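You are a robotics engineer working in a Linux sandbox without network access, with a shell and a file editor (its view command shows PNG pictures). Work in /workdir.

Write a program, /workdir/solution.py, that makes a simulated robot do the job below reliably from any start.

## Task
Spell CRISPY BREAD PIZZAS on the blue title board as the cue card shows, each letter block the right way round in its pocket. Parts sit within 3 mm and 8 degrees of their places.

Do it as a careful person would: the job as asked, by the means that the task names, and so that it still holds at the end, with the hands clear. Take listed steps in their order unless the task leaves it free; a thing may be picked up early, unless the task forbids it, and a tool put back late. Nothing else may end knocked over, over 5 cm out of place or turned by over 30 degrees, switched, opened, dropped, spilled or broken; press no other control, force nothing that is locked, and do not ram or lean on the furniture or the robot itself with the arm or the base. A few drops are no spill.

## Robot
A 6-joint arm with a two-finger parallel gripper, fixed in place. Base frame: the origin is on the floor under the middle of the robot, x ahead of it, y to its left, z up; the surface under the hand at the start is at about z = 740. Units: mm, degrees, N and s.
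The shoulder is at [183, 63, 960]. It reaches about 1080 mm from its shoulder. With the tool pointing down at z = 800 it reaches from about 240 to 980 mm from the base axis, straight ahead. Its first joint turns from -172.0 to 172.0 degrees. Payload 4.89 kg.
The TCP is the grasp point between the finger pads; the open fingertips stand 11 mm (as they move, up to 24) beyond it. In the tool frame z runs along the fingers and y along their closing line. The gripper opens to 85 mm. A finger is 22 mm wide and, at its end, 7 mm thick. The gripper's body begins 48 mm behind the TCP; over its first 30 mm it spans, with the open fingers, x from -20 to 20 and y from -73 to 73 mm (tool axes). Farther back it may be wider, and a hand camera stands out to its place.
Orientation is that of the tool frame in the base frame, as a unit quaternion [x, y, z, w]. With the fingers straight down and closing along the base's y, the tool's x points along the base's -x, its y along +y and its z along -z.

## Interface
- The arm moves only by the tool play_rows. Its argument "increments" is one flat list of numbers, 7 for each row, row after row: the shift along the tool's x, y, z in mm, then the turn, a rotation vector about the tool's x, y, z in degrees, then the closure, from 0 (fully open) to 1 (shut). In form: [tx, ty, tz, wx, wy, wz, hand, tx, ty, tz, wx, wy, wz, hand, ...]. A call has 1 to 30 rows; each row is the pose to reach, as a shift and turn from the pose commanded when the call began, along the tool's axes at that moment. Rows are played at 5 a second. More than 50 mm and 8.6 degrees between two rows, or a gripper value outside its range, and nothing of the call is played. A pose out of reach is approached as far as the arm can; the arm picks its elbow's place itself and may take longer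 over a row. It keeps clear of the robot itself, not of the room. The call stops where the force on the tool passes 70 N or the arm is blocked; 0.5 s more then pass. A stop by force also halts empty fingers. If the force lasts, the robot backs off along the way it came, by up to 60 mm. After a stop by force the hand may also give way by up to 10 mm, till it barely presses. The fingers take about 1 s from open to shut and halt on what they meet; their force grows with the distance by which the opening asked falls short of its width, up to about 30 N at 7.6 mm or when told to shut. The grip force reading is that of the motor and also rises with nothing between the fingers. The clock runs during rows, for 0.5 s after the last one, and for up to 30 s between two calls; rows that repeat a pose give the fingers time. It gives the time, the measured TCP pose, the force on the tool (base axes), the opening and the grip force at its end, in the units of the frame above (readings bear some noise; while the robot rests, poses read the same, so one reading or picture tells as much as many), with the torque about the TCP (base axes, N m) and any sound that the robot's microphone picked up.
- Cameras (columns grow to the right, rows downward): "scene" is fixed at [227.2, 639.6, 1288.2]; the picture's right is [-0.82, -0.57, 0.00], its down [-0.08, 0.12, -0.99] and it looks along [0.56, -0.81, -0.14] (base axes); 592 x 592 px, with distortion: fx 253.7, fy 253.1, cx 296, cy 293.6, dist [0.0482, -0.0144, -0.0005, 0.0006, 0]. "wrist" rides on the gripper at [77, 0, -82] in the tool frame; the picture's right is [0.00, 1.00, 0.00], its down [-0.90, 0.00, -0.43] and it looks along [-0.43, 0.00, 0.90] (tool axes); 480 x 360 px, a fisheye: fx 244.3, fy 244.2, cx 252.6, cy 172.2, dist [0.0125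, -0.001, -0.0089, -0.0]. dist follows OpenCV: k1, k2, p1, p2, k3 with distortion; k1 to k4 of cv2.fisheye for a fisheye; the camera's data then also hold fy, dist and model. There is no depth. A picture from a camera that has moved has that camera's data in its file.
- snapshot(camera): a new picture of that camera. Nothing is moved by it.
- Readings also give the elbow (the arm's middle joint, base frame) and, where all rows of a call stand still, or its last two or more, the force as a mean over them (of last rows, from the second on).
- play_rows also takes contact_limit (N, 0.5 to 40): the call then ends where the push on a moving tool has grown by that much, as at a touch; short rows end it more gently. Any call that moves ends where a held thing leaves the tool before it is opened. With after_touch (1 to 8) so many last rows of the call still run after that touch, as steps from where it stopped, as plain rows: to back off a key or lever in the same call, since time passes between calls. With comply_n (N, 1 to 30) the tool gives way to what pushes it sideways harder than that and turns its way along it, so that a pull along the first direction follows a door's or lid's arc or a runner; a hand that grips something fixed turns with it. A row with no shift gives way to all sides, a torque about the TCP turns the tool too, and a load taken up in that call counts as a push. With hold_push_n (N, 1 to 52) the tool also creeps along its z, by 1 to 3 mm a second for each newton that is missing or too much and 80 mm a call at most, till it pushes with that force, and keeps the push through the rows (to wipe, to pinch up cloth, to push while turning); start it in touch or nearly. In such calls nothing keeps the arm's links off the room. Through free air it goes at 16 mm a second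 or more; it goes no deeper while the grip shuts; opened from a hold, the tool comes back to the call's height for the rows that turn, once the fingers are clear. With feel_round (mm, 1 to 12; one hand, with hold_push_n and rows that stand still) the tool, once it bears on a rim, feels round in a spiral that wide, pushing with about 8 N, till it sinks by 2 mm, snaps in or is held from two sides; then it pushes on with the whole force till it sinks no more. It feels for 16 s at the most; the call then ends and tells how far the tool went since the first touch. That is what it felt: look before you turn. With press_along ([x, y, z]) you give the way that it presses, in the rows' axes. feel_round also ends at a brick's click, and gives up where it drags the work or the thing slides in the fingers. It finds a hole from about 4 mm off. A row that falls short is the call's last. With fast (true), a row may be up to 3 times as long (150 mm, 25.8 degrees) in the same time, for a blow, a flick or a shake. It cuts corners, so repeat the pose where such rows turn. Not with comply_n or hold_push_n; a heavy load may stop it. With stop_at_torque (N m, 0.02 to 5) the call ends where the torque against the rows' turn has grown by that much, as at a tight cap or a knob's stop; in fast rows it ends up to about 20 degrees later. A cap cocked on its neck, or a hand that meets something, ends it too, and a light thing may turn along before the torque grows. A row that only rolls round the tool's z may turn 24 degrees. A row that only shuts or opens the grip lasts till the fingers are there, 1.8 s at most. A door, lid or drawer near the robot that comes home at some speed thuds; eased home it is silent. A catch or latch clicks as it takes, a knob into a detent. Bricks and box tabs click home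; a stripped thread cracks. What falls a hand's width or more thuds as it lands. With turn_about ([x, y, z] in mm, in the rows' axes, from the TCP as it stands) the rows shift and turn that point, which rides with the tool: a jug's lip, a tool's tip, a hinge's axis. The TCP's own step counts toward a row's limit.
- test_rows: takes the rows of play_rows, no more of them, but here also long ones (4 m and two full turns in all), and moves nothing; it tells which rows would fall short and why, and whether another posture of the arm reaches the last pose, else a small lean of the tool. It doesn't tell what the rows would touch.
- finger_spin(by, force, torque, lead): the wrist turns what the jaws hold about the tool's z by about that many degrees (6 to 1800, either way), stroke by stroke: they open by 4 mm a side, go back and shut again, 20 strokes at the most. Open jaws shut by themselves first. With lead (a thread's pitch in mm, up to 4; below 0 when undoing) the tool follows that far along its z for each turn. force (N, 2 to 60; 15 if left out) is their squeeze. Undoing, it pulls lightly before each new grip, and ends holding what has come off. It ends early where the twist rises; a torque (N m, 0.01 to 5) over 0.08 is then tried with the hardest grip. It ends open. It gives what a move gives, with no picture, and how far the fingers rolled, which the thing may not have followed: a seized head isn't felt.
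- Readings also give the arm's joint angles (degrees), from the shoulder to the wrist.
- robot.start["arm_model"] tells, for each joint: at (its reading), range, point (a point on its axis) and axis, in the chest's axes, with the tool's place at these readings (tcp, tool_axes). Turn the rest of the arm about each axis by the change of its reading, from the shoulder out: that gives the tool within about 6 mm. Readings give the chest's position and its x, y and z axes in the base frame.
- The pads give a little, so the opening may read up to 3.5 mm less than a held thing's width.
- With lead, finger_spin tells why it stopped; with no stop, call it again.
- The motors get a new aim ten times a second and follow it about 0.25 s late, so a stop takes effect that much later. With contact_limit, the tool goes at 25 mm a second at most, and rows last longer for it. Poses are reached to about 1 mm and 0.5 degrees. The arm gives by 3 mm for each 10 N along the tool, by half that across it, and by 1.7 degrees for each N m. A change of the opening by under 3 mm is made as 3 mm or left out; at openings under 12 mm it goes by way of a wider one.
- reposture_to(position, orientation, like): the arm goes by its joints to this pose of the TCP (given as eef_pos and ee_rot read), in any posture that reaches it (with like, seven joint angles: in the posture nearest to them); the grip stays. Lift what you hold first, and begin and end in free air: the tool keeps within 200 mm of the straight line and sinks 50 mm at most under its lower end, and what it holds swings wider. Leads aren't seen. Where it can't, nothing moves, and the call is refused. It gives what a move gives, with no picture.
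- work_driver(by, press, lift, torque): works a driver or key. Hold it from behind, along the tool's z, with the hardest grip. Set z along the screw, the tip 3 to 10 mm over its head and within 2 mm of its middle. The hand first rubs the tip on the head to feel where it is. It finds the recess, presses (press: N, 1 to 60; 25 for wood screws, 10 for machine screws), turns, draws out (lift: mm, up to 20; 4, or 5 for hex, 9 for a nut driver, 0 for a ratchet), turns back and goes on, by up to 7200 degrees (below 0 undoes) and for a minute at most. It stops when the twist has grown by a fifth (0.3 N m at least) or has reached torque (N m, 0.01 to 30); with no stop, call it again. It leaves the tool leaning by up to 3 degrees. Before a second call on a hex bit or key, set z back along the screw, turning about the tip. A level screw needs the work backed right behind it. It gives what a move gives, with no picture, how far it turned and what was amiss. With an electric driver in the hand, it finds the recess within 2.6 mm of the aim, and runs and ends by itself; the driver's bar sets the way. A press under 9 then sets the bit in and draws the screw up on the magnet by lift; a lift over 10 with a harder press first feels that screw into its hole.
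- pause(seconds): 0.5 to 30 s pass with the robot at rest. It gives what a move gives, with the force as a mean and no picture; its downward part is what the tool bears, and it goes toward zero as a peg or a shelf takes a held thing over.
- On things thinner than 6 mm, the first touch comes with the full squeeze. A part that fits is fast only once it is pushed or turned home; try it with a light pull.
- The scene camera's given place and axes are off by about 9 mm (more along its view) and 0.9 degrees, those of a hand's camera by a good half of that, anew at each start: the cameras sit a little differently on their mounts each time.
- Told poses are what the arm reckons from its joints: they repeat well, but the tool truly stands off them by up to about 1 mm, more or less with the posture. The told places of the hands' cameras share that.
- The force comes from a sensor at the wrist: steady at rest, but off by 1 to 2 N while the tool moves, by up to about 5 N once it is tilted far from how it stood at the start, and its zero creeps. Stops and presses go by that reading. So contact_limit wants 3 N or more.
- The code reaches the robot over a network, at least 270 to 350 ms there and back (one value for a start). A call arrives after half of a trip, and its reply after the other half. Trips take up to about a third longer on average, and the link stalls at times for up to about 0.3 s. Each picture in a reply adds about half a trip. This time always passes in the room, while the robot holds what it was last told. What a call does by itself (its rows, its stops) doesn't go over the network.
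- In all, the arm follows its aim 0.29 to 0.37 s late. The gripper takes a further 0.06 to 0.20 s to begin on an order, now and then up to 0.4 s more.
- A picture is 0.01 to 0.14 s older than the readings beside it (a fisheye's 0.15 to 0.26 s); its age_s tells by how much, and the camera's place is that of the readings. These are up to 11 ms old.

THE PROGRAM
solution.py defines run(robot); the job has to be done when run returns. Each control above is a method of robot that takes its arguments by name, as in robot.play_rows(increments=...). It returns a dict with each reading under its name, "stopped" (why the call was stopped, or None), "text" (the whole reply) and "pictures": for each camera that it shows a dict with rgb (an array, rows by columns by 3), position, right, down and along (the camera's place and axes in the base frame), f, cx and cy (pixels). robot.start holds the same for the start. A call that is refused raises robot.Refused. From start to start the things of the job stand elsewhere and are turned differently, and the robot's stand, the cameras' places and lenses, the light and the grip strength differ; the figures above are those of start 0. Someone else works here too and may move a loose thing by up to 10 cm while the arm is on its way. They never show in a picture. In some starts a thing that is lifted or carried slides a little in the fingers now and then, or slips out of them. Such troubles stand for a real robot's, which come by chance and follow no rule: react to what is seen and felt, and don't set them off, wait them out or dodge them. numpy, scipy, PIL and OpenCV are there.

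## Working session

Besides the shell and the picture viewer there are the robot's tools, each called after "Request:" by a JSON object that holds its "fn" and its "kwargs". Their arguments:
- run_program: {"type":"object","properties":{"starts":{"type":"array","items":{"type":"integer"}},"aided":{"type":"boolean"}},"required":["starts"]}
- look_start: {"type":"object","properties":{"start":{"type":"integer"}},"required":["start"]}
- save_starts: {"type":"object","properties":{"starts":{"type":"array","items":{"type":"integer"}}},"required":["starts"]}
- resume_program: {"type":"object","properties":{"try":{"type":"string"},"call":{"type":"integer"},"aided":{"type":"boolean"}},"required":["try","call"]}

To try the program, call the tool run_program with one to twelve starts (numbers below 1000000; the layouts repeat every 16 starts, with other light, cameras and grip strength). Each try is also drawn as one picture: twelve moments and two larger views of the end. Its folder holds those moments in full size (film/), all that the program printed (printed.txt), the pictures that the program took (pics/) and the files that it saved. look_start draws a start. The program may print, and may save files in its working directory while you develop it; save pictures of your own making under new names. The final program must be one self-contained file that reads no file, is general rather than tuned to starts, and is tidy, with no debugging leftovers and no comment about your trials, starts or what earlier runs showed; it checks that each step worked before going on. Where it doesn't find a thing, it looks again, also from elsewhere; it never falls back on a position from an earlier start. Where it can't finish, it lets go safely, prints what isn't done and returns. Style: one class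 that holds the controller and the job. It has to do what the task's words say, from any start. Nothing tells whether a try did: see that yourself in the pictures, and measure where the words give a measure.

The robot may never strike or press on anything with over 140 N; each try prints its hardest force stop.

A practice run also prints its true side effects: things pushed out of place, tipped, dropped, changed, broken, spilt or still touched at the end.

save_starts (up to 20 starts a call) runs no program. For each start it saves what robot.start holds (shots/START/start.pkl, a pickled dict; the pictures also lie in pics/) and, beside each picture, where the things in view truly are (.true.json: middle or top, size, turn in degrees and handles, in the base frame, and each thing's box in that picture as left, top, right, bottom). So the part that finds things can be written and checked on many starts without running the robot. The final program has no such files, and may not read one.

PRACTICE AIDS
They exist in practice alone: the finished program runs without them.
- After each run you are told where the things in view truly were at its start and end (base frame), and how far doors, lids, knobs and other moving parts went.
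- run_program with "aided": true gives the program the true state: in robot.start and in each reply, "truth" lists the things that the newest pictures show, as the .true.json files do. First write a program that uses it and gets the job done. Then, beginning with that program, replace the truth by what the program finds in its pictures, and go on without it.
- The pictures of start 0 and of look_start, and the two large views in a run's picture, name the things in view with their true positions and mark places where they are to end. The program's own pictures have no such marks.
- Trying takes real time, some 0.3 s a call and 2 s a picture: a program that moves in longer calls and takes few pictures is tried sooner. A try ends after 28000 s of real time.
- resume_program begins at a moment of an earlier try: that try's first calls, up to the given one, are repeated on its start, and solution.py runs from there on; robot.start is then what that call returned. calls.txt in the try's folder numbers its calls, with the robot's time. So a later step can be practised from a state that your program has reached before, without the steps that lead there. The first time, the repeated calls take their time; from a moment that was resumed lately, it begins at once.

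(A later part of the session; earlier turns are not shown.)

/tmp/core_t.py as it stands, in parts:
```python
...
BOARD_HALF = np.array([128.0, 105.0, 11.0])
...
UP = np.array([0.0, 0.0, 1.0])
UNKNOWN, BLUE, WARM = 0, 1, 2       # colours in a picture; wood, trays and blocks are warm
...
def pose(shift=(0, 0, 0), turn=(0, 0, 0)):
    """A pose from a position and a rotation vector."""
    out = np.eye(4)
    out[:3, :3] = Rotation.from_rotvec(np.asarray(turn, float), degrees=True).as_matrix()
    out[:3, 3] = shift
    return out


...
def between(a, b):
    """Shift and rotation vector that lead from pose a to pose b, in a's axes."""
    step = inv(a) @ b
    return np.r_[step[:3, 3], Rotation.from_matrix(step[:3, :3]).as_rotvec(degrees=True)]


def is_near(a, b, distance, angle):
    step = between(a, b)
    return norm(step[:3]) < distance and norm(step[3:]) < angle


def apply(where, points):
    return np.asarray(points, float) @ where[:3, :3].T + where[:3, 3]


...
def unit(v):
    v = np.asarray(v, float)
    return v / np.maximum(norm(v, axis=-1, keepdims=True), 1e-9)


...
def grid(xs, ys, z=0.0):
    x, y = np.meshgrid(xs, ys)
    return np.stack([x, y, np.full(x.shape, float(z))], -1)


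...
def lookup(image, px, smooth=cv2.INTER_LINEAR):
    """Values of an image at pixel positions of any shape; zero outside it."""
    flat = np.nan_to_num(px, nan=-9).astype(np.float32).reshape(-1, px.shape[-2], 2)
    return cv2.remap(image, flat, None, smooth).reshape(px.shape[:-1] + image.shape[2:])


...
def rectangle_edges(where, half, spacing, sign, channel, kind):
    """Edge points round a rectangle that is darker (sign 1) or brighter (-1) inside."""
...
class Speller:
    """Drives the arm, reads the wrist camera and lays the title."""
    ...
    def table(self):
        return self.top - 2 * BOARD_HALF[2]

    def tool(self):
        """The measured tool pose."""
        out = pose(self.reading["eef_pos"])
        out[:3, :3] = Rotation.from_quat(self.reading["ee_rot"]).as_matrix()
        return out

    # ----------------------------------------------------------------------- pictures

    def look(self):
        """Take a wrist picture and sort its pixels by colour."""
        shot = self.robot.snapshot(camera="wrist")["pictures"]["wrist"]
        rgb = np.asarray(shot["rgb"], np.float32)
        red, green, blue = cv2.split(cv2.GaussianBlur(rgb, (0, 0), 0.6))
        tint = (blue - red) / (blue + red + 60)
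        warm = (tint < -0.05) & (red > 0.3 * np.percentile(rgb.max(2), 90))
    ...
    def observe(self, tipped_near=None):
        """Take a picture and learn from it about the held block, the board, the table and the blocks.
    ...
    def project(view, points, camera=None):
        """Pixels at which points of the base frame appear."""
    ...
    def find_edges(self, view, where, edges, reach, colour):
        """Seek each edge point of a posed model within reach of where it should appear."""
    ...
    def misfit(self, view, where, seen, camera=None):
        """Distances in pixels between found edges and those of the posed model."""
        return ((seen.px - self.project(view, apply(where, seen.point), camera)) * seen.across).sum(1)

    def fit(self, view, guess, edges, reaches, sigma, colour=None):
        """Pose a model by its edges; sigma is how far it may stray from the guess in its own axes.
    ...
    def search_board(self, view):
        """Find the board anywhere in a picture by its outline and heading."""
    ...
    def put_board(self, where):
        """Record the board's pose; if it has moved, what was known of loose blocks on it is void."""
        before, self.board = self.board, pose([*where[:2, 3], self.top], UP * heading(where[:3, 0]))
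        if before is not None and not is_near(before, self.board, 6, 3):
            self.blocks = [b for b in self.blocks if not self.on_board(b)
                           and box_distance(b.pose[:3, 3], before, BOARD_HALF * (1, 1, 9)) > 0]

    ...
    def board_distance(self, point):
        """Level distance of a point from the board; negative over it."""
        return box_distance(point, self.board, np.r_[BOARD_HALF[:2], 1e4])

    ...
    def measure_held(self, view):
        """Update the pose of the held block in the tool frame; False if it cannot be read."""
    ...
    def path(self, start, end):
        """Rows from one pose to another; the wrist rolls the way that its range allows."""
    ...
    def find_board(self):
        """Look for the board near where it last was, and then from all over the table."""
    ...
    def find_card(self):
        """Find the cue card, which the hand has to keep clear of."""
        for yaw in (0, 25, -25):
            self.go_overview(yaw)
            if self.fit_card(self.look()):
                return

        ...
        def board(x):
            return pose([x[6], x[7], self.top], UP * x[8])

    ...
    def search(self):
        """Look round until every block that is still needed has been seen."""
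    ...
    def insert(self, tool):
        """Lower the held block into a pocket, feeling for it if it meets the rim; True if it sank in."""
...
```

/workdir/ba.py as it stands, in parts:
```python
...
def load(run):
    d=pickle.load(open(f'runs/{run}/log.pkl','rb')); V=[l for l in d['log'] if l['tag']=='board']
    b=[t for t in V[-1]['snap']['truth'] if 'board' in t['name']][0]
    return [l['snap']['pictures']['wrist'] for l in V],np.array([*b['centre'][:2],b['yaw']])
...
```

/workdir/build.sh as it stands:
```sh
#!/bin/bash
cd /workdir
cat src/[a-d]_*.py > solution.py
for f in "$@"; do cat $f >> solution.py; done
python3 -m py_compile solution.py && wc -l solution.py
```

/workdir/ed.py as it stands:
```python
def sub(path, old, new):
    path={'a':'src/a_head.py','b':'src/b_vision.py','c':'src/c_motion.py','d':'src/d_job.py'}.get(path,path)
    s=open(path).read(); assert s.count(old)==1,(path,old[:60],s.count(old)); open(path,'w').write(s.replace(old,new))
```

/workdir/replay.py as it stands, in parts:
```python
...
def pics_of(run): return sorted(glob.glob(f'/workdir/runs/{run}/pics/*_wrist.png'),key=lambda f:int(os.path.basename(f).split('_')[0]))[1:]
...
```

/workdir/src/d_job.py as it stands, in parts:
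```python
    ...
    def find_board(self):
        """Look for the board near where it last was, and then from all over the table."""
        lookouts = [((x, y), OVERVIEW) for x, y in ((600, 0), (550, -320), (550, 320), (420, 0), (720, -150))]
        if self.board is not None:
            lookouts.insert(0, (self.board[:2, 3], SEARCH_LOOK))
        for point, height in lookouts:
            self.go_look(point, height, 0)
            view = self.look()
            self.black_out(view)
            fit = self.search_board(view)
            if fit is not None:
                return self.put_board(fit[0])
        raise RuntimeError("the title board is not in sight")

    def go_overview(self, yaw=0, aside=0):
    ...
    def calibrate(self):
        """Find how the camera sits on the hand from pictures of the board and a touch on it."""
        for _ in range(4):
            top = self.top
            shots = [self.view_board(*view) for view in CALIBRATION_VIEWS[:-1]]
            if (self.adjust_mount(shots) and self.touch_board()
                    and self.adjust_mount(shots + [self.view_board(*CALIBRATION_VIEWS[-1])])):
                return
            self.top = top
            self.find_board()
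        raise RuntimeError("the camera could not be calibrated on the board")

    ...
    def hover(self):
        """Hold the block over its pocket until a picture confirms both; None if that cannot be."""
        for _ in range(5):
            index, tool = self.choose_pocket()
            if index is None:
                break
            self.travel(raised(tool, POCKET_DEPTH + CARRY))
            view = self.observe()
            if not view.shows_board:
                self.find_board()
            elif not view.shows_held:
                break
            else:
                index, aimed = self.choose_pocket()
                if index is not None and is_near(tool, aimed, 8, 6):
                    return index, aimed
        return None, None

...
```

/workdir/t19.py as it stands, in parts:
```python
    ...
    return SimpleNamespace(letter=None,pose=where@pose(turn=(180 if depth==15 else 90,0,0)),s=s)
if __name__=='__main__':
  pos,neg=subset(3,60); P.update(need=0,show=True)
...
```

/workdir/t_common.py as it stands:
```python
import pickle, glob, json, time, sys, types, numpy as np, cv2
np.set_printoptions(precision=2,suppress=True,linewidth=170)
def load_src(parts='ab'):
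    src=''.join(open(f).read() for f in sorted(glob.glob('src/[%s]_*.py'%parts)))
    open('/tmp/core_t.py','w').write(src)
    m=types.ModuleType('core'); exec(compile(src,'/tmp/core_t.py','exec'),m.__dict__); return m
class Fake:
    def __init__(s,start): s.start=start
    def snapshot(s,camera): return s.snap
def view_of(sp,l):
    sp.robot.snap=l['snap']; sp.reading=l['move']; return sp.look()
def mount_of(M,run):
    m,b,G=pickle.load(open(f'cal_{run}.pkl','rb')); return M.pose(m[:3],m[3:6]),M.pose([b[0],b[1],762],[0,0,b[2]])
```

```bash
cd /workdir && cat > t21.py <<'EOF'
from t_common import *
import os
M=load_src('abcd'); rows=[]
for d in sorted(glob.glob('shots/*/start.pkl')):
    s=pickle.load(open(d,'rb')); n=int(d.split('/')[1])
    f=Fake(s); f.snap=s; sp=M.Speller(f); v=sp.look()
    # table: the commonest bright colour on the table's plane ahead of the robot
    pts=M.grid(np.arange(470,800,6.),np.arange(-420,120,6.),740); px=sp.project(v,pts)
    rgb=M.lookup(v.rgb,px).reshape(-1,3); t=M.lookup(v.tint,px).ravel(); b=rgb.max(1)
    ok=(t<0.05)&(b>np.percentile(b[t<0.05],55)); blue=t>0.2
    rows.append((np.median(t[ok]),np.percentile(t[ok],90),n,np.median(rgb[ok],0),np.median(t[blue]) if blue.sum()>20 else np.nan, np.percentile(v.redness,99.97),s['pictures']['wrist']['rgb']))
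rows.sort(key=lambda r:-r[0]); print(len(rows))
for r in rows[:10]+rows[-5:]: print('%.3f %.3f'%r[:2],r[2],r[3],'blue %.2f ink %.2f'%r[4:6])
print('min blue',sorted((round(float(r[4]),2),r[2]) for r in rows if r[4]==r[4])[:5])
print('bright',sorted(((int(r[3].max()),r[2]) for r in rows))[-6:],'dark',sorted(((int(r[3].max()),r[2]) for r in rows))[:6])
ims=[]
for r in rows[:8]+rows[-4:]:
    im=cv2.resize(r[6][...,::-1].copy(),(360,270)); cv2.putText(im,str(r[2]),(4,22),0,.8,(0,0,255),2); ims.append(im)
cv2.imwrite('m.png',np.vstack([np.hstack(ims[i:i+4]) for i in range(0,12,4)]))
EOF
python3 t21.py
```

```text
76
-0.067 -0.050 239 [165.72 153.88 141.49] blue 0.35 ink 0.12
-0.074 -0.057 55 [217.16 209.56 182.  ] blue 0.48 ink 0.23
-0.079 -0.066 233 [188.75 178.81 156.56] blue 0.47 ink 0.13
-0.087 -0.064 207 [255.   243.21 209.27] blue nan ink 0.19
-0.087 -0.077 203 [218.91 207.11 178.59] blue 0.43 ink 0.14
-0.088 -0.079 235 [210.13 192.66 170.63] blue 0.44 ink 0.20
-0.091 -0.082 249 [206.75 197.19 167.19] blue 0.47 ink 0.20
-0.091 -0.082 240 [243.77 229.12 197.95] blue 0.46 ink 0.19
-0.092 -0.081 14 [225.63 214.64 182.64] blue 0.48 ink 0.25
-0.094 -0.084 215 [184.8  173.1  146.78] blue 0.48 ink 0.22
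-0.173 -0.155 257 [234.19 199.97 157.11] blue 0.42 ink 0.24
-0.184 -0.169 230 [245.54 205.94 160.88] blue 0.39 ink 0.30
-0.189 -0.170 246 [254.57 215.22 164.26] blue 0.40 ink 0.26
-0.190 -0.176 228 [197.31 164.98 124.51] blue 0.40 ink 0.22
-0.194 -0.175 217 [254.69 206.98 162.18] blue 0.40 ink 0.15
min blue [(0.35, 8), (0.35, 239), (0.38, 216), (0.39, 230), (0.39, 250)]
bright [(244, 9), (245, 230), (254, 217), (254, 246), (255, 207), (255, 224)] dark [(153, 12), (165, 239), (167, 225), (169, 212), (169, 255), (171, 253)]
```

View /workdir/m.png

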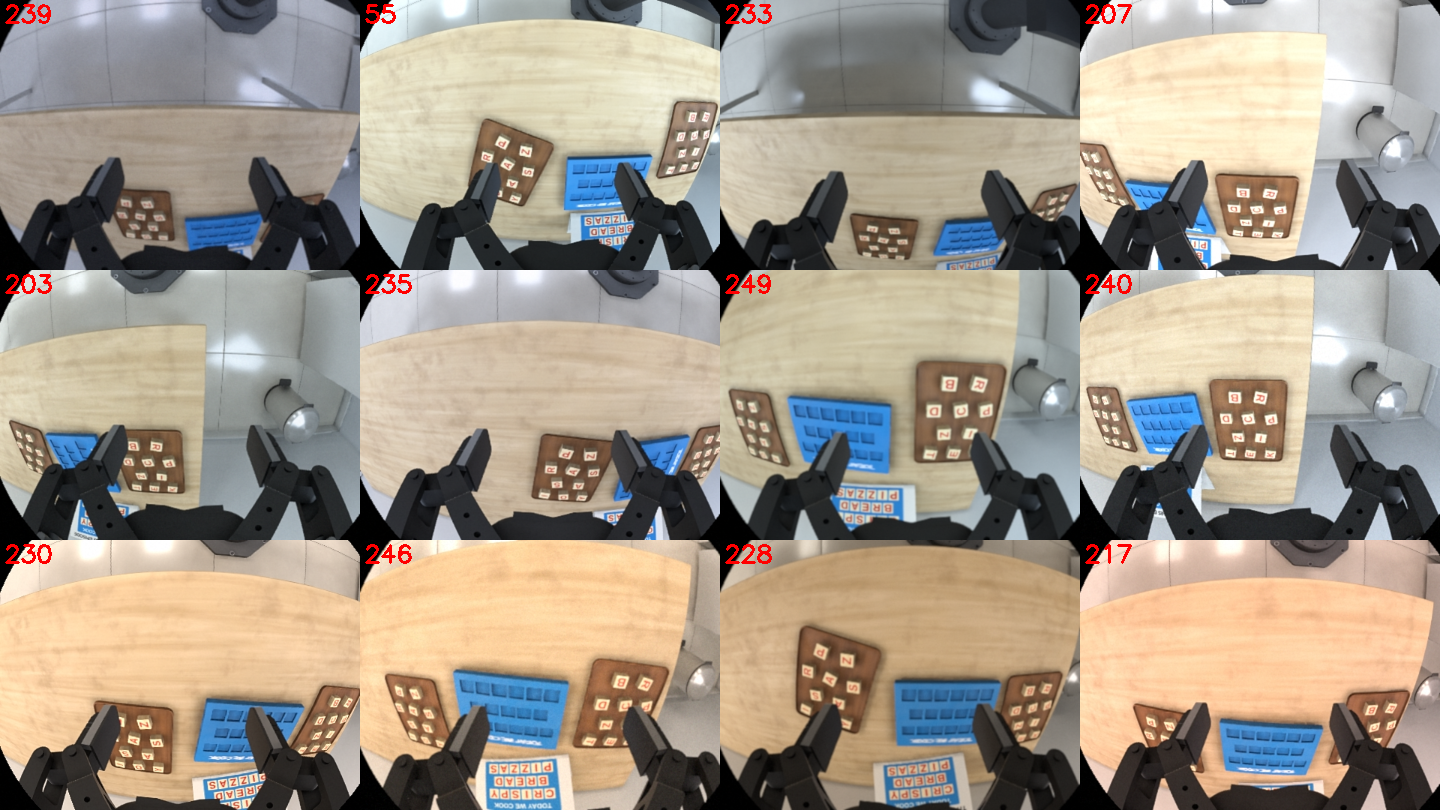

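```bash
cd /workdir && cp -r src src_bak_014 && cat > mk_reg.py <<'EOF'
"""Regression set: every observed picture with the state that the log tells."""
from t_common import *
import re, replay, os, t16
M=t16.M; out={}
for d in sorted(glob.glob('runs/00[789]*')+glob.glob('runs/01[01245-9]*')):
    run=os.path.basename(d)
    if not os.path.exists(d+'/rec.pkl') or run.startswith(('009','010')): continue
    start,rec=pickle.load(open(d+'/rec.pkl','rb')); F=replay.pics_of(run); log=open(d+'/log.txt').read()
    m=re.findall(r'adjust_mount -> True \[(.*?)\] P\(\[(.*?)\] y(\S+)',log)[-1]; x=np.array(m[0].split(),float); b=np.r_[np.array(m[1].split(),float),float(m[2])]; b0=b.copy()
    info={}; filled=set(); side=180
    for l in log.splitlines():
        if mm:=re.search(r'plan_grip -> grip\(side (\d+)',l): side=int(mm[1])
        if mm:=re.search(r'observe -> view\(board=(\w+) held=(\w+) seated=\[(.*?)\] loose=(\w*)\) pic (\d+) call \d+(?: held (\w+) \[(.*?)\])?(?: board P\(\[(.*?)\] y(\S+))?',l):
            if mm[8]: b=np.r_[np.array(mm[8].split(),float),float(mm[9])]
            info[int(mm[5])]=dict(board=b,filled=set(filled),held=(mm[6],np.array(mm[7].split(),float),side) if mm[6] else None,old=(mm[1]=='True',mm[2]=='True',mm[3],mm[4]))
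            filled|={int(a) for a in mm[3].split(',') if a}
    last=None; L=[]; first=None
    for r in rec:
        if r[0]=='play': last=r[2]
        elif r[1]<=min(len(F),125):
            e=dict(run=run,n=r[1],file=F[r[1]-1],shot=r[2]['pictures']['wrist'],last={k:last[k] for k in ('eef_pos','ee_rot','finger_gap')},mount=x)
            if r[1] in info: L.append(dict(e,**info[r[1]]))
            elif first is None: first=e
    out[run]=dict(first=first,pics=L)
pickle.dump(out,open('reg_set.pkl','wb')); print({k:len(v['pics']) for k,v in out.items()})
EOF
python3 mk_reg.py; cat > t22.py <<'EOF'
"""Board margin and readings over the regression set."""
from t_common import *
from types import SimpleNamespace
import collections, multiprocessing
def load(d):
    src=''.join(open(f).read() for f in sorted(glob.glob(d+'/[a-d]_*.py'))); m=types.ModuleType('core'); exec(compile(src,d,'exec'),m.__dict__); return m
M=load(sys.argv[1]); pose=M.pose
CAST=np.array(eval(sys.argv[3])) if len(sys.argv)>3 else np.ones(3)
D=pickle.load(open('reg_set.pkl','rb'))
class R:
    Refused=KeyError
    def snapshot(s,**k): return dict(pictures=dict(wrist=dict(s.e['shot'],rgb=np.clip(cv2.imread(s.e['file'])[...,::-1]*CAST,0,255).astype(np.uint8))))
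def one(run):
    cv2.setNumThreads(1)
    r=R(); r.e=D[run]['first']; r.start=r.e['last']; sp=M.Speller(r); res=[]
    if hasattr(sp,'balance'):
        v=sp.look(); fit=sp.search_board(v); sp.put_board(fit[0]); sp.balance(v)
    counts=[]; f0=sp.fit_board
    def fb(*a):
        o=f0(*a); counts.append((0,0) if o is None else (int(o[1].fits.sum()),len(o[1].sought))); return o
    sp.fit_board=fb
    for e in D[run]['pics']:
        r.e=e; sp.reading=e['last']; sp.mount=pose(e['mount'][:3],e['mount'][3:]); b=e['board']; sp.top=b[2]; sp.board=b0=pose(b[:3],[0,0,b[3]]); sp.blocks=[]; sp.filled=set(e['filled']); sp.held=None; sp.card=None
        if e['held']:
            if e['held'][0]=='None' or e['held'][2]%180: continue
            x=e['held'][1]; g=pose([0,0,23],[0,180,0])@pose(turn=[0,0,180*(e['held'][2]==180)])
            for g in (pose([0,0,23],[0,180,0])@pose(turn=[0,0,a]) for a in (0,180)):
                sp.held=SimpleNamespace(letter=e['held'][0],pose=g@pose(x[:3],x[3:])); keep=sp.held
                if sp.measure_held(sp.look()) and M.is_near(keep.pose,sp.held.pose,3,8): sp.held=keep; break
        counts.clear(); over=sp.board_distance(sp.tool()[:3,3])<0 and sp.tool()[2,3]<845
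        v=sp.observe()
        res.append(dict(n=e['n'],over=over,nf=len(e['filled']),count=counts[0] if counts else None,board=v.shows_board,moved=sp.board is not b0,held=sp.held and v.shows_held and M.between(keep.pose,sp.held.pose),seated=sorted(v.seated),loose=''.join(sorted(b.letter for b in v.loose))))
    return run,res,getattr(sp,'gains',None),sp.wood
if __name__=='__main__':
    runs=[k for k in D if len(sys.argv)<5 or any(k.endswith(a) for a in sys.argv[4].split(','))]
    with multiprocessing.Pool(2) as p: out=p.map(one,runs,1)
    pickle.dump(out,open(sys.argv[2],'wb'))
    for run,res,g,w in out:
        o=[x for x in res if x['over']]; c=sorted(x['count'] for x in o if x['count'])
        print(run,'noboard',[x['n'] for x in o if not x['board']][:6],'min',c[:3],'ratio %.2f'%min(a/max(b,1) for a,b in c if a),'moved',[x['n'] for x in res if x['moved']][:5],'held fail',sum(x['held'] is False for x in res),'seated',sum(len(x['seated']) for x in res),'loose',sum(len(x['loose']) for x in res),g if g is not None else '',np.round(w,2) if w else None)
EOF
time python3 t22.py src_bak_014 old.pkl
```

```text
{'007_start0': 78, '007_start1': 84, '007_start15': 74, '007_start4': 96, '008_start18': 64, '008_start19': 63, '008_start22': 79, '008_start24': 111, '008_start25': 81, '008_start27': 69, '008_start29': 74, '008_start30': 70, '011_start21': 116, '011_start26': 87, '011_start28': 117, '011_start34': 116, '012_start28': 115, '012_start37': 117, '014_start37': 94, '014_start44': 112, '014_start55': 100, '014_start58': 76}
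007_start0 noboard [] min [(44, 48), (45, 46), (49, 52)] ratio 0.63 moved [] held fail 0 seated 204 loose 102  [-0.12 -0.08]
007_start1 noboard [] min [(66, 66), (68, 72), (76, 86)] ratio 0.74 moved [] held fail 0 seated 191 loose 95  [-0.12 -0.07]
007_start15 noboard [] min [(43, 48), (54, 57), (54, 59)] ratio 0.77 moved [] held fail 0 seated 167 loose 101  [-0.18 -0.06]
007_start4 noboard [] min [(50, 50), (55, 65), (61, 75)] ratio 0.70 moved [] held fail 0 seated 323 loose 96  [-0.11 -0.04]
008_start18 noboard [] min [(76, 77), (76, 79), (83, 83)] ratio 0.76 moved [] held fail 0 seated 156 loose 87  [-0.15 -0.06]
008_start19 noboard [] min [(71, 71), (78, 80), (78, 83)] ratio 0.80 moved [] held fail 0 seated 157 loose 103  [-0.14 -0.05]
008_start22 noboard [] min [(43, 43), (48, 50), (50, 51)] ratio 0.73 moved [] held fail 0 seated 214 loose 107  [-0.1  -0.04]
008_start24 noboard [] min [(39, 48), (41, 51), (44, 46)] ratio 0.63 moved [] held fail 0 seated 160 loose 116  [-0.11 -0.07]
008_start25 noboard [] min [(51, 55), (52, 57), (53, 57)] ratio 0.70 moved [] held fail 0 seated 225 loose 96  [-0.13 -0.02]
008_start27 noboard [] min [(50, 64), (52, 67), (56, 63)] ratio 0.76 moved [] held fail 0 seated 146 loose 138  [-0.13 -0.03]
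008_start29 noboard [] min [(56, 56), (63, 66), (64, 65)] ratio 0.72 moved [] held fail 0 seated 181 loose 86  [-0.13 -0.07]
008_start30 noboard [] min [(40, 44), (51, 52), (55, 55)] ratio 0.66 moved [] held fail 0 seated 180 loose 85  [-0.11 -0.02]
011_start21 noboard [] min [(52, 58), (53, 54), (68, 69)] ratio 0.76 moved [] held fail 0 seated 158 loose 144  [-0.12 -0.06]
011_start26 noboard [] min [(71, 76), (75, 76), (76, 96)] ratio 0.73 moved [] held fail 0 seated 183 loose 148  [-0.15 -0.06]
011_start28 noboard [] min [(108, 115), (109, 120), (156, 180)] ratio 0.71 moved [] held fail 0 seated 44 loose 170  [-0.16 -0.  ]
011_start34 noboard [] min [(102, 109), (104, 130), (104, 131)] ratio 0.79 moved [] held fail 0 seated 100 loose 219  [-0.14 -0.04]
012_start28 noboard [] min [(106, 114), (107, 118), (112, 152)] ratio 0.74 moved [] held fail 0 seated 10 loose 299  [-0.16 -0.  ]
012_start37 noboard [] min [(154, 201), (202, 233), (207, 257)] ratio 0.73 moved [] held fail 0 seated 82 loose 88  [-0.16 -0.05]
014_start37 noboard [] min [(66, 66), (67, 70), (89, 100)] ratio 0.73 moved [] held fail 0 seated 149 loose 137  [-0.16 -0.05]
014_start44 noboard [] min [(0, 0), (46, 75), (59, 62)] ratio 0.61 moved [] held fail 0 seated 192 loose 190  [-0.1  -0.05]
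014_start55 noboard [83, 84, 88, 90, 92, 94] min [(0, 0), (0, 0), (0, 0)] ratio 0.65 moved [] held fail 0 seated 101 loose 127  [-0.07 -0.08]
014_start58 noboard [] min [(62, 66), (66, 66), (89, 95)] ratio 0.79 moved [] held fail 0 seated 160 loose 115  [-0.13 -0.03]
real	2m30.746s
user	4m48.761s
sys	0m5.934s
```

```bash
cd /workdir && cat > /tmp/e.py <<'EOF'
import sys,re; sys.path.insert(0,'/workdir')
from ed import sub
sub('a','''UNKNOWN, BLUE, WARM''','''WOOD = np.array([1.1, 1.0, 0.8])    # the table's colour in a balanced picture
UNKNOWN, BLUE, WARM''')
sub('a','''        self.wood = None  ''','''        self.gains = np.ones(3)         # white balance of the wrist camera
        self.wood = None  ''')
sub('b','''rgb = np.asarray(shot["rgb"], np.float32)''','''rgb = np.float32(shot["rgb"] * self.gains)''')
sub('b','''    def observe(self, tipped_near=None):''','''    def balance(self, view):
        """Take the colour cast out of later pictures, going by the table round the board."""
        px = self.project(view, self.cells[np.abs(self.board_distance(self.cells) - 80) < 60][None])
        rgb, tint = lookup(view.rgb, px)[0], lookup(view.tint, px)[0]
        rgb = rgb[(tint < 0) & (rgb.max(1) < 250)]
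        if len(rgb) > 100:
            bright = rgb[rgb[:, 1] >= np.median(rgb[:, 1])]
            self.gains *= np.clip(WOOD / np.median(bright / bright[:, 1:2], 0), 0.85, 1.15)

    def observe(self, tipped_near=None):''')
sub('a','''    rows = list(rectangle_edges(pose(), BOARD_HALF - 0.3, 5.0, 1, 0, "border"))
''','''    rows = list(rectangle_edges(pose(), BOARD_HALF - 0.3, 5.0, 1, 0, "border"))
    rows += rectangle_edges(pose(-2 * BOARD_HALF[2] * UP), BOARD_HALF - 0.3, 5.0, 1, 0, "foot")
''')
sub('b','''        dark, bright = lookup(colour, sides, cv2.INTER_NEAREST).T
''','''        dark, bright = lookup(colour, sides, cv2.INTER_NEAREST).T
        outline = (dark == BLUE) & (lookup(colour, found[None] + 3.2 * across, cv2.INTER_NEAREST)[0] == WARM)
''')
sub('b','''("rim", "border", "face", "side")''','''("rim", "border", "foot", "face", "side")''')
sub('b','''             (dark == BLUE) & (bright == WARM) & (inward < -0.05 * facing),
''','''             outline & (inward < -0.05 * facing), outline & (inward > 0.1 * facing),
''')
EOF
python3 /tmp/e.py && cat > t23.py <<'EOF'
import sys; sys.argv=['','src','x']
from t22 import *
rows=[]
for run in list(D)[::2]:
    r=R(); r.e=D[run]['first']; r.start=r.e['last']; sp=M.Speller(r)
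    v=sp.look(); fit=sp.search_board(v); sp.put_board(fit[0]); sp.balance(v); rr=[]
    for e in D[run]['pics'][::3]:
        r.e=e; sp.reading=e['last']; sp.mount=pose(e['mount'][:3],e['mount'][3:]); b=e['board']; sp.top=b[2]; sp.board=pose(b[:3],[0,0,b[3]]); sp.filled=set(e['filled'])
        if sp.board_distance(sp.tool()[:3,3])>20: continue
        v=sp.look(); E=sp.board_edges; keep=E.kind!='foot'; E2=SimpleNamespace(**{k:a[keep] for k,a in vars(E).items()})
        w,_=sp.fit(v,sp.board,E2,(3,2,1.5),(2,2,.7,.15,.15,1))
        seen=sp.find_edges(v,w,E,3,v.colour); err=sp.misfit(v,w,seen)
        eye=M.unit(M.apply(M.inv(w),v.camera[:3,3])-seen.point); lev=np.hypot(*eye[:,:2].T)
        for k,x,s in zip(seen.kind,err,seen.scale):
            if k=='foot': rr.append((x,x/s))
    rr=np.array(rr); print(run,sp.gains,len(rr),np.percentile(rr[:,0],[10,50,90]),np.percentile(rr[:,1],[10,50,90]))
EOF
python3 t23.py
```

```text
007_start0 [1.03 1.   0.98] 134 [-0.49  2.36  3.48] [-0.69  1.46  2.31]
007_start15 [0.95 1.   1.05] 117 [-4.09 -1.99 -0.31] [-3.05 -1.46 -0.24]
008_start18 [0.99 1.   1.  ] 92 [-3.03 -2.01 -0.58] [-2.41 -1.41 -0.42]
008_start22 [1.02 1.   0.92] 141 [-2.11 -0.73  0.72] [-1.51 -0.53  0.47]
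008_start25 [0.96 1.   0.97] 41 [-2.96 -2.56 -2.18] [-2.12 -1.82 -1.58]
008_start29 [1.   1.   0.98] 61 [-3.76 -1.97 -0.46] [-2.86 -1.45 -0.35]
011_start21 [1.01 1.   0.96] 184 [-2.85 -1.86 -0.72] [-2.32 -1.7  -0.56]Traceback (most recent call last):
  File "/workdir/t23.py", line 16, in <module>
    rr=np.array(rr); print(run,sp.gains,len(rr),np.percentile(rr[:,0],[10,50,90]),np.percentile(rr[:,1],[10,50,90]))
                                                              ~~^^^^^
IndexError: too many indices for array: array is 1-dimensional, but 2 were indexed
```

```bash
cd /workdir && cat > /tmp/e.py <<'EOF'
import sys,re; sys.path.insert(0,'/workdir')
from ed import sub
sub('a','''    rows += rectangle_edges(pose(-2 * BOARD_HALF[2] * UP), BOARD_HALF - 0.3, 5.0, 1, 0, "foot")
''','')
sub('b','''        outline = (dark == BLUE) & (lookup(colour, found[None] + 3.2 * across, cv2.INTER_NEAREST)[0] == WARM)
''','''        beyond = lookup(colour, found + 3.2 * across, cv2.INTER_NEAREST)
''')
sub('b','''("rim", "border", "foot", "face", "side")''','''("rim", "border", "face", "side")''')
sub('b','''             outline & (inward < -0.05 * facing), outline & (inward > 0.1 * facing),
''','''             (dark == BLUE) & (beyond == WARM) & (inward < -0.05 * facing),
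''')
sub('d','''            if fit is not None:
                return self.put_board(fit[0])
''','''            if fit is not None:
                self.put_board(fit[0])
                return view
''')
sub('d','''        """Look for the board near where it last was, and then from all over the table."""''','''        """Look for the board where it last was, then all over the table; the picture that shows it."""''')
sub('d','''            self.find_board()
            self.find_card()''','''            self.balance(self.find_board())
            self.find_card()''')
sub('d','''        """Hold the block over its pocket until a picture confirms both; None if that cannot be."""
        for _ in range(5):''','''        """Hold the block over its pocket until pictures confirm both; None if that cannot be."""
        board_stands = False
        for _ in range(5):''')
sub('d','''            if not view.shows_board:
                self.find_board()
            elif not view.shows_held:''','''            if not (view.shows_board or board_stands):
                before = self.board
                self.find_board()
                board_stands = is_near(before, self.board, 4, 2)
            elif not view.shows_held:''')
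EOF
python3 /tmp/e.py && time python3 t22.py src new.pkl
```

```text
007_start0 noboard [] min [(66, 67), (69, 75), (83, 86)] ratio 0.69 moved [] held fail 0 seated 201 loose 102 [1.03 1.   0.98] [-0.14 -0.07]
007_start1 noboard [] min [(71, 75), (74, 74), (86, 97)] ratio 0.75 moved [] held fail 0 seated 191 loose 95 [1.01 1.   0.98] [-0.14 -0.07]
007_start15 noboard [] min [(43, 48), (49, 55), (54, 58)] ratio 0.76 moved [] held fail 0 seated 167 loose 101 [0.95 1.   1.05] [-0.14 -0.07]
007_start4 noboard [] min [(64, 73), (69, 81), (79, 79)] ratio 0.73 moved [] held fail 0 seated 323 loose 96 [1.01 1.   0.93] [-0.14 -0.07]
008_start18 noboard [] min [(78, 79), (81, 84), (85, 85)] ratio 0.76 moved [] held fail 0 seated 158 loose 87 [0.99 1.   1.  ] [-0.14 -0.07]
008_start19 noboard [] min [(72, 73), (80, 83), (80, 84)] ratio 0.80 moved [] held fail 0 seated 157 loose 103 [0.98 1.   0.99] [-0.14 -0.07]
008_start22 noboard [] min [(74, 80), (75, 84), (77, 79)] ratio 0.77 moved [] held fail 0 seated 214 loose 106 [1.02 1.   0.92] [-0.14 -0.07]
008_start24 noboard [] min [(48, 50), (65, 74), (66, 74)] ratio 0.68 moved [] held fail 0 seated 160 loose 115 [1.02 1.   0.97] [-0.13 -0.07]
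008_start25 noboard [] min [(54, 59), (55, 59), (56, 60)] ratio 0.68 moved [] held fail 0 seated 226 loose 97 [0.96 1.   0.96] [-0.13 -0.07]
008_start27 noboard [] min [(54, 71), (55, 68), (60, 66)] ratio 0.73 moved [] held fail 0 seated 146 loose 136 [0.98 1.   0.96] [-0.14 -0.07]
008_start29 noboard [] min [(72, 73), (72, 75), (72, 75)] ratio 0.73 moved [] held fail 0 seated 181 loose 86 [1.   1.   0.98] [-0.13 -0.08]
008_start30 noboard [] min [(59, 63), (74, 74), (82, 82)] ratio 0.67 moved [] held fail 0 seated 180 loose 86 [0.99 1.   0.93] [-0.14 -0.07]
011_start21 noboard [] min [(64, 69), (68, 69), (90, 99)] ratio 0.75 moved [] held fail 0 seated 157 loose 144 [1.01 1.   0.96] [-0.14 -0.07]
011_start26 noboard [] min [(74, 79), (75, 98), (78, 78)] ratio 0.73 moved [] held fail 0 seated 186 loose 147 [0.98 1.   1.  ] [-0.14 -0.07]
011_start28 noboard [] min [(109, 117), (109, 120), (156, 180)] ratio 0.70 moved [] held fail 0 seated 44 loose 168 [0.93 1.   0.98] [-0.14 -0.07]
011_start34 noboard [] min [(109, 110), (109, 125), (110, 119)] ratio 0.80 moved [] held fail 0 seated 99 loose 215 [0.98 1.   0.98] [-0.14 -0.07]
012_start28 noboard [] min [(105, 115), (107, 118), (113, 153)] ratio 0.74 moved [] held fail 0 seated 10 loose 298 [0.93 1.   0.98] [-0.14 -0.07]
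012_start37 noboard [] min [(151, 198), (202, 235), (208, 258)] ratio 0.73 moved [] held fail 0 seated 86 loose 88 [0.96 1.   1.02] [-0.13 -0.07]
014_start37 noboard [] min [(66, 66), (68, 71), (89, 101)] ratio 0.69 moved [] held fail 0 seated 150 loose 136 [0.96 1.   1.02] [-0.13 -0.07]
014_start44 noboard [] min [(61, 87), (62, 71), (77, 81)] ratio 0.70 moved [] held fail 0 seated 192 loose 190 [1.01 1.   0.94] [-0.13 -0.07]
014_start55 noboard [] min [(67, 69), (72, 75), (73, 74)] ratio 0.76 moved [] held fail 0 seated 117 loose 127 [1.07 1.   0.93] [-0.13 -0.07]
014_start58 noboard [] min [(64, 68), (68, 68), (91, 97)] ratio 0.78 moved [] held fail 0 seated 160 loose 115 [0.98 1.   0.97] [-0.14 -0.07]
real	3m4.980s
user	5m51.523s
sys	0m5.271s
```

```bash
cd /workdir && ./build.sh dev_tail.py
```

```text
1481 solution.py
```

Request:
{"fn": "run_program", "kwargs": {"starts": [239,207,217,55,225,224]}}

```text
start 239: the program ran to its end; ended at 484 s after 235 calls; force stops 0; side effects: none; picture: runs/018_start239/film.png
truly, at the start (base frame, mm): blue title board middle [898.0, -177.0, 751.0], turned -86.0 degrees; letter c block middle [850.0, 97.0, 753.0], turned -172.0 degrees; letter r block middle [784.0, -509.0, 753.0], turned -176.0 degrees; letter i block middle [913.0, 127.0, 753.0], turned -99.0 degrees; letter s block middle [784.0, -389.0, 753.0], turned -169.0 degrees; letter p block middle [722.0, -481.0, 753.0], turned -98.0 degrees; letter y block middle [908.0, -389.0, 753.0], turned 179.0 degrees; letter b block middle [787.0, 67.0, 753.0], turned -94.0 degrees; letter r block middle [789.0, 131.0, 753.0], turned -13.0 degrees; letter e block middle [974.0, 93.0, 753.0], turned 170.0 degrees; letter a block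 middle [846.0, -417.0, 753.0], turned -85.0 degrees; letter d block middle [848.0, 37.0, 753.0], turned -91.0 degrees; letter p block middle [852.0, 157.0, 753.0], turned -81.0 degrees; letter i block middle [908.0, -509.0, 753.0], turned -7.0 degrees; letter z block middle [722.0, -417.0, 753.0], turned -169.0 degrees; letter z block middle [911.0, 63.0, 753.0], turned 3.0 degrees
truly, at the end (base frame, mm): blue title board middle [899.0, -177.0, 751.0], turned -86.0 degrees; letter c block middle [932.0, -80.0, 765.0], turned -86.0 degrees; letter r block middle [880.0, -140.0, 765.0], turned -86.0 degrees; letter i block middle [937.0, -156.0, 765.0], turned -86.0 degrees; letter s block middle [940.0, -193.0, 765.0], turned -86.0 degrees; letter p block middle [820.0, -87.0, 765.0], turned -86.0 degrees; letter y block middle [944.0, -268.0, 765.0], turned -86.0 degrees; letter b block middle [877.0, -103.0, 765.0], turned -86.0 degrees; letter r block middle [935.0, -117.0, 765.0], turned -86.0 degrees; letter e block middle [883.0, -178.0, 765.0], turned -86.0 degrees; letter a block middle [885.0, -216.0, 765.0], turned -85.0 degrees; letter d block middle [887.0, -253.0, 765.0], turned -87.0 degrees; letter p block middle [942.0, -232.0, 765.0], turned -86.0 degrees; letter i block middle [823.0, -125.0, 765.0], turned -86.0 degrees; letter z block middle [828.0, -200.0, 765.0], turned -86.0 degrees; letter z block middle [826.0, -163.0, 765.0], turned -86.0 degrees
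The title is laid.

start 207: the program ran to its end; ended at 533 s after 234 calls; force stops 0; side effects: none; picture: runs/018_start207/film.png
truly, at the start (base frame, mm): blue title board middle [898.0, -177.0, 751.0], turned -86.0 degrees; letter c block middle [850.0, 97.0, 753.0], turned -172.0 degrees; letter r block middle [784.0, -509.0, 753.0], turned -176.0 degrees; letter i block middle [913.0, 127.0, 753.0], turned -99.0 degrees; letter s block middle [784.0, -389.0, 753.0], turned -169.0 degrees; letter p block middle [722.0, -481.0, 753.0], turned -98.0 degrees; letter y block middle [908.0, -389.0, 753.0], turned 179.0 degrees; letter b block middle [787.0, 67.0, 753.0], turned -94.0 degrees; letter r block middle [789.0, 131.0, 753.0], turned -13.0 degrees; letter e block middle [974.0, 93.0, 753.0], turned 170.0 degrees; letter a block middle [846.0, -417.0, 753.0], turned -85.0 degrees; letter d block middle [848.0, 37.0, 753.0], turned -91.0 degrees; letter p block middle [852.0, 157.0, 753.0], turned -81.0 degrees; letter i block middle [908.0, -509.0, 753.0], turned -7.0 degrees; letter z block middle [722.0, -417.0, 753.0], turned -169.0 degrees; letter z block middle [911.0, 63.0, 753.0], turned 3.0 degrees
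truly, at the end (base frame, mm): blue title board middle [893.0, -178.0, 751.0], turned -87.0 degrees; letter c block middle [929.0, -81.0, 765.0], turned -87.0 degrees; letter r block middle [875.0, -141.0, 765.0], turned -87.0 degrees; letter i block middle [932.0, -156.0, 765.0], turned -87.0 degrees; letter s block middle [935.0, -195.0, 765.0], turned -86.0 degrees; letter p block middle [937.0, -233.0, 765.0], turned -87.0 degrees; letter y block middle [938.0, -271.0, 765.0], turned -87.0 degrees; letter b block middle [874.0, -103.0, 765.0], turned -87.0 degrees; letter r block middle [931.0, -118.0, 765.0], turned -87.0 degrees; letter e block middle [877.0, -179.0, 765.0], turned -87.0 degrees; letter a block middle [879.0, -217.0, 765.0], turned -87.0 degrees; letter d block middle [882.0, -255.0, 765.0], turned -87.0 degrees; letter p block middle [817.0, -87.0, 765.0], turned -87.0 degrees; letter i block middle [819.0, -124.0, 765.0], turned -87.0 degrees; letter z block middle [823.0, -201.0, 765.0], turned -87.0 degrees; letter z block middle [821.0, -162.0, 765.0], turned -87.0 degrees
The title is laid.

start 217: the program ran to its end; ended at 500 s after 234 calls; force stops 0; side effects: none; picture: runs/018_start217/film.png
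truly, at the start (base frame, mm): blue title board middle [774.0, -226.0, 751.0], turned -95.0 degrees; letter c block middle [692.0, 62.0, 753.0], turned -170.0 degrees; letter r block middle [740.0, -589.0, 753.0], turned 178.0 degrees; letter i block middle [754.0, 94.0, 753.0], turned -98.0 degrees; letter s block middle [753.0, -470.0, 753.0], turned -175.0 degrees; letter p block middle [682.0, -555.0, 753.0], turned -104.0 degrees; letter y block middle [876.0, -483.0, 753.0], turned 173.0 degrees; letter b block middle [629.0, 30.0, 753.0], turned -93.0 degrees; letter r block middle [630.0, 94.0, 753.0], turned -11.0 degrees; letter e block middle [816.0, 61.0, 753.0], turned 171.0 degrees; letter a block middle [812.0, -504.0, 753.0], turned -91.0 degrees; letter d block middle [691.0, 2.0, 753.0], turned -89.0 degrees; letter p block middle [692.0, 122.0, 753.0], turned -79.0 degrees; letter i block middle [864.0, -602.0, 753.0], turned -13.0 degrees; letter z block middle [688.0, -491.0, 753.0], turned -176.0 degrees; letter z block middle [753.0, 30.0, 753.0], turned 4.0 degrees
truly, at the end (base frame, mm): blue title board middle [774.0, -229.0, 751.0], turned -95.0 degrees; letter c block middle [822.0, -138.0, 765.0], turned -95.0 degrees; letter r block middle [761.0, -189.0, 765.0], turned -95.0 degrees; letter i block middle [816.0, -214.0, 765.0], turned -95.0 degrees; letter s block middle [812.0, -252.0, 765.0], turned -95.0 degrees; letter p block middle [809.0, -289.0, 765.0], turned -95.0 degrees; letter y block middle [806.0, -327.0, 765.0], turned -94.0 degrees; letter b block middle [765.0, -152.0, 765.0], turned -95.0 degrees; letter r block middle [818.0, -175.0, 765.0], turned -95.0 degrees; letter e block middle [758.0, -228.0,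 765.0], turned -95.0 degrees; letter a block middle [755.0, -266.0, 765.0], turned -95.0 degrees; letter d block middle [751.0, -303.0, 765.0], turned -95.0 degrees; letter p block middle [711.0, -128.0, 765.0], turned -95.0 degrees; letter i block middle [707.0, -166.0, 765.0], turned -96.0 degrees; letter z block middle [701.0, -242.0, 765.0], turned -95.0 degrees; letter z block middle [704.0, -203.0, 765.0], turned -95.0 degrees
The title is laid.

start 55: the program ran to its end; ended at 545 s after 242 calls; force stops 0; side effects: none; picture: runs/018_start55/film.png
truly, at the start (base frame, mm): blue title board middle [694.0, -172.0, 751.0], turned -90.0 degrees; letter c block middle [520.0, 100.0, 753.0], turned -167.0 degrees; letter r block middle [585.0, -519.0, 753.0], turned 161.0 degrees; letter i block middle [580.0, 135.0, 753.0], turned -94.0 degrees; letter s block middle [632.0, -408.0, 753.0], turned 168.0 degrees; letter p block middle [539.0, -469.0, 753.0], turned -121.0 degrees; letter y block middle [746.0, -456.0, 753.0], turned 156.0 degrees; letter b block middle [459.0, 64.0, 753.0], turned -89.0 degrees; letter r block middle [456.0, 128.0, 753.0], turned -8.0 degrees; letter e block middle [643.0, 106.0, 753.0], turned 174.0 degrees; letter a block middle [678.0, -458.0, 753.0], turned -108.0 degrees; letter d block middle [523.0, 40.0, 753.0], turned -86.0 degrees; letter p block middle [516.0, 160.0, 753.0], turned -76.0 degrees; letter i block middle [699.0, -567.0, 753.0], turned -30.0 degrees; letter z block middle [564.0, -410.0, 753.0], turned 168.0 degrees; letter z block middle [583.0, 71.0, 753.0], turned 8.0 degrees
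truly, at the end (base frame, mm): blue title board middle [689.0, -173.0, 751.0], turned -91.0 degrees; letter c block middle [731.0, -80.0, 765.0], turned -91.0 degrees; letter r block middle [674.0, -136.0, 765.0], turned -90.0 degrees; letter i block middle [729.0, -156.0, 765.0], turned -91.0 degrees; letter s block middle [729.0, -193.0, 765.0], turned -91.0 degrees; letter p block middle [728.0, -231.0, 765.0], turned -90.0 degrees; letter y block middle [727.0, -269.0, 765.0], turned -91.0 degrees; letter b block middle [674.0, -98.0, 765.0], turned -91.0 degrees; letter r block middle [730.0, -117.0, 765.0], turned -91.0 degrees; letter e block middle [672.0, -174.0, 765.0], turned -91.0 degrees; letter a block middle [673.0, -211.0, 765.0], turned -91.0 degrees; letter d block middle [672.0, -249.0, 765.0], turned -91.0 degrees; letter p block middle [619.0, -77.0, 765.0], turned -91.0 degrees; letter i block middle [618.0, -116.0, 765.0], turned -91.0 degrees; letter z block middle [617.0, -192.0, 765.0], turned -91.0 degrees; letter z block middle [617.0, -154.0, 765.0], turned -91.0 degrees
Setback: the grip on block Z failed
The title is laid.

start 225: the program ran to its end; ended at 520 s after 236 calls; force stops 0; side effects: none; picture: runs/018_start225/film.png
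truly, at the start (base frame, mm): blue title board middle [659.0, -183.0, 751.0], turned -86.0 degrees; letter c block middle [632.0, 86.0, 753.0], turned -164.0 degrees; letter r block middle [642.0, -521.0, 753.0], turned -175.0 degrees; letter i block middle [691.0, 124.0, 753.0], turned -92.0 degrees; letter s block middle [640.0, -401.0, 753.0], turned -169.0 degrees; letter p block middle [579.0, -494.0, 753.0], turned -97.0 degrees; letter y block middle [764.0, -400.0, 753.0], turned 179.0 degrees; letter b block middle [574.0, 48.0, 753.0], turned -87.0 degrees; letter r block middle [568.0, 112.0, 753.0], turned -5.0 degrees; letter e block middle [756.0, 98.0, 753.0], turned 177.0 degrees; letter a block middle [703.0, -428.0, 753.0], turned -85.0 degrees; letter d block middle [638.0, 27.0, 753.0], turned -83.0 degrees; letter p block middle [627.0, 146.0, 753.0], turned -73.0 degrees; letter i block middle [766.0, -520.0, 753.0], turned -6.0 degrees; letter z block middle [579.0, -430.0, 753.0], turned -169.0 degrees; letter z block middle [697.0, 60.0, 753.0], turned 10.0 degrees
truly, at the end (base frame, mm): blue title board middle [658.0, -184.0, 751.0], turned -86.0 degrees; letter c block middle [692.0, -87.0, 765.0], turned -86.0 degrees; letter r block middle [640.0, -147.0, 765.0], turned -86.0 degrees; letter i block middle [697.0, -163.0, 765.0], turned -86.0 degrees; letter s block middle [700.0, -200.0, 765.0], turned -86.0 degrees; letter p block middle [702.0, -237.0, 765.0], turned -86.0 degrees; letter y block middle [704.0, -276.0, 765.0], turned -87.0 degrees; letter b block middle [637.0, -109.0, 765.0], turned -86.0 degrees; letter r block middle [694.0, -124.0, 765.0], turned -86.0 degrees; letter e block middle [642.0, -185.0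, 765.0], turned -86.0 degrees; letter a block middle [644.0, -223.0, 765.0], turned -86.0 degrees; letter d block middle [646.0, -261.0, 765.0], turned -87.0 degrees; letter p block middle [579.0, -94.0, 765.0], turned -86.0 degrees; letter i block middle [583.0, -132.0, 765.0], turned -86.0 degrees; letter z block middle [588.0, -207.0, 765.0], turned -86.0 degrees; letter z block middle [585.0, -170.0, 765.0], turned -86.0 degrees
The title is laid.

start 224: the program ran to its end; ended at 528 s after 247 calls; force stops 0; side effects: none; picture: runs/018_start224/film.png
truly, at the start (base frame, mm): blue title board middle [796.0, -134.0, 751.0], turned -86.0 degrees; letter c block middle [750.0, 124.0, 753.0], turned -171.0 degrees; letter r block middle [753.0, -478.0, 753.0], turned -179.0 degrees; letter i block middle [813.0, 156.0, 753.0], turned -98.0 degrees; letter s block middle [760.0, -358.0, 753.0], turned -173.0 degrees; letter p block middle [693.0, -446.0, 753.0], turned -101.0 degrees; letter y block middle [884.0, -365.0, 753.0], turned 175.0 degrees; letter b block middle [688.0, 93.0, 753.0], turned -93.0 degrees; letter r block middle [689.0, 157.0, 753.0], turned -12.0 degrees; letter e block middle [874.0, 123.0, 753.0], turned 170.0 degrees; letter a block middle [820.0, -389.0, 753.0], turned -88.0 degrees; letter d block middle [749.0, 64.0, 753.0], turned -90.0 degrees; letter p block middle [751.0, 184.0, 753.0], turned -80.0 degrees; letter i block middle [877.0, -485.0, 753.0], turned -10.0 degrees; letter z block middle [697.0, -382.0, 753.0], turned -173.0 degrees; letter z block middle [812.0, 92.0, 753.0], turned 4.0 degrees
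truly, at the end (base frame, mm): blue title board middle [732.0, -127.0, 751.0], turned -88.0 degrees; letter c block middle [768.0, -31.0, 765.0], turned -88.0 degrees; letter r block middle [714.0, -90.0, 765.0], turned -87.0 degrees; letter i block middle [771.0, -106.0, 765.0], turned -88.0 degrees; letter s block middle [772.0, -144.0, 765.0], turned -87.0 degrees; letter p block middle [774.0, -183.0, 765.0], turned -88.0 degrees; letter y block middle [776.0, -220.0, 765.0], turned -87.0 degrees; letter b block middle [713.0, -51.0, 765.0], turned -88.0 degrees; letter r block middle [769.0, -68.0, 765.0], turned -88.0 degrees; letter e block middle [716.0, -127.0, 765.0], turned -88.0 degrees; letter a block middle [717.0, -165.0, 765.0], turned -87.0 degrees; letter d block middle [719.0, -203.0, 765.0], turned -88.0 degrees; letter p block middle [656.0, -35.0, 765.0], turned -88.0 degrees; letter i block middle [658.0, -73.0, 765.0], turned -88.0 degrees; letter z block middle [660.0, -148.0, 765.0], turned -87.0 degrees; letter z block middle [659.0, -110.0, 765.0], turned -87.0 degrees
The title is laid.
```

```bash
cd /workdir; python3 lg2.py 018_start239 018_start207 018_start217 018_start55 018_start225 018_start224 | cut -c1-500; for s in 207 55; do grep -h "adjust_mount\|touch_board\|FEEL" runs/018_start$s/log.txt | cut -c1-140; done; grep -B8 -A8 "grip on block Z" runs/018_start55/log.txt | cut -c1-170
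```

```text
===== 018_start239
 FB search..10.=T C... R... I...20 S... P... Y... B.30.. R... E... A..40. D..~. P... I...50 c. Z... Z... A...60 S... INSPECT c. c. c. c. c. c. c.70
cpu 16 sim 484.3 calls 235 pics 70
===== 018_start207
 FB search..10.=T C... R... I..~.20 S..~!FEEL [0.9 1.8 4.9]. P..~. Y... B.30.. R... E... A..40. D... P... I...50. Z..~. Z... A..~.60 S..~. INSPECT c. c. c. c.
cpu 14 sim 532.9 calls 234 pics 67
===== 018_start217
 FB search..10.=T C... R... I...20 S... P..~. Y(882,-482,749 t0)..~. B.30.. R..~. E... A..40. D..~. P... I...50 Z... Z... A... S.60.. INSPECT c. c. c. c.
cpu 14 sim 500.1 calls 234 pics 66
===== 018_start55
 FB search..10.=T C... R... I...20 S... P..~!FEEL [1.3 6.9 3.5]. Y... B.30.. R... E... A..40. D... P... I...50 Z. ! pick RuntimeError('the grip on block Z failed') Z.? Z... Z... A..60. S... INSPECT c. c. c. c.
cpu 15 sim 545.3 calls 242 pics 68
===== 018_start225
 FB search..10.=T C... R... I...20 S... P..~. Y... B.30.~. R... E... A..40. D... P(626,153,749 t0)..~. I...50 Z... Z... A... S.60.. INSPECT c. c. c. c. c. c. c.
cpu 16 sim 519.5 calls 236 pics 69
===== 018_start224
 FB FB search...=T C...20 R... I... S... P.30.. Y... B... R..40. E... A... D..~.50 P..~. I..~. Z..~. Z.60.~. A..~. S... INSPECT c. c.70 c. c. c.
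cpu 16 sim 527.5 calls 247 pics 73
   adjust_mount -> True [-1.4  3.3  3.3 -0.4 -0.1 -0. ] P([ 899.2 -176.8  762. ] y-86.2 t0.0)
   touch_board -> True top 761.87
   adjust_mount -> True [-1.5  3.1  3.4 -0.5 -0.1  0. ] P([ 899.2 -176.8  761.9] y-86.2 t0.0)
   FEEL [-1.6  2.   3. ]  it sank and bears agai
   FEEL [0.9 1.8 4.9] 
   FEEL [0.1 1.8 2.9]  it sank and bears agai
   FEEL [-1.8 -2.   4.6]  it sank and bears agai
   FEEL [-0.4  1.2  3.9]  it sank and bears agai
   FEEL [-0.9  3.   4.8]  it sank and bears agai
   adjust_mount -> True [ -6.3  -0.9 -12.7  -0.3  -0.   -0.1] P([ 693.1 -172.4  762. ] y-89.7 t0.0)
   touch_board -> True top 761.94
   adjust_mount -> True [ -6.2  -1.2 -12.7  -0.3  -0.   -0.1] P([ 693.1 -172.4  761.9] y-89.7 t0.0)
   FEEL [1.3 6.9 3.5] 
   release -> I:P([ 617.5 -114.7  764.8] y-91.1 t0.2) 
   observe -> view(board=True held=False seated=[3, 7, 8, 9, 12] loose=) pic 50 call 175 board P([ 688.8 -173.2  761.9] y-90.9 t0.0)
 plan_grip -> grip(side 180 pitch 0 gap 44 z 23.0 room 10.1) 
 > pick (Z:P([583.   70.8 752.9] y-172.1 t0.0), grip(side 180 pitch 0 gap 44 z 23.0 room 10.1))
   observe -> view(board=False held=False seated=[] loose=Z) pic 51 call 177
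   look_closely -> Z:P([583.7  71.  752.9] y8.4 t0.0) 
   plan_grip -> grip(side 180 pitch 0 gap 44 z 23.0 room 10.1) 
   descend -> None err [ 0. -0. -1.] F [0.1, -0.5, 0.3]
 ! pick RuntimeError('the grip on block Z failed')
 plan_grip -> grip(side 0 pitch 0 gap 44 z 23.0 room 10.1) 
 > pick (Z:P([583.7  71.  752.9] y8.4 t0.0), grip(side 0 pitch 0 gap 44 z 23.0 room 10.1))
   observe -> view(board=False held=False seated=[] loose=Z) pic 52 call 186
   look_closely -> None 
 plan_grip -> grip(side 0 pitch 0 gap 44 z 23.0 room 3.3) 
 > pick (Z:P([629.9  95.7 752.9] y10.0 t0.0), grip(side 0 pitch 0 gap 44 z 23.0 room 3.3))
   observe -> view(board=False held=False seated=[] loose=ZTK) pic 53 call 188
   look_closely -> Z:P([629.4  95.3 752.9] y10.4 t0.0) 
```

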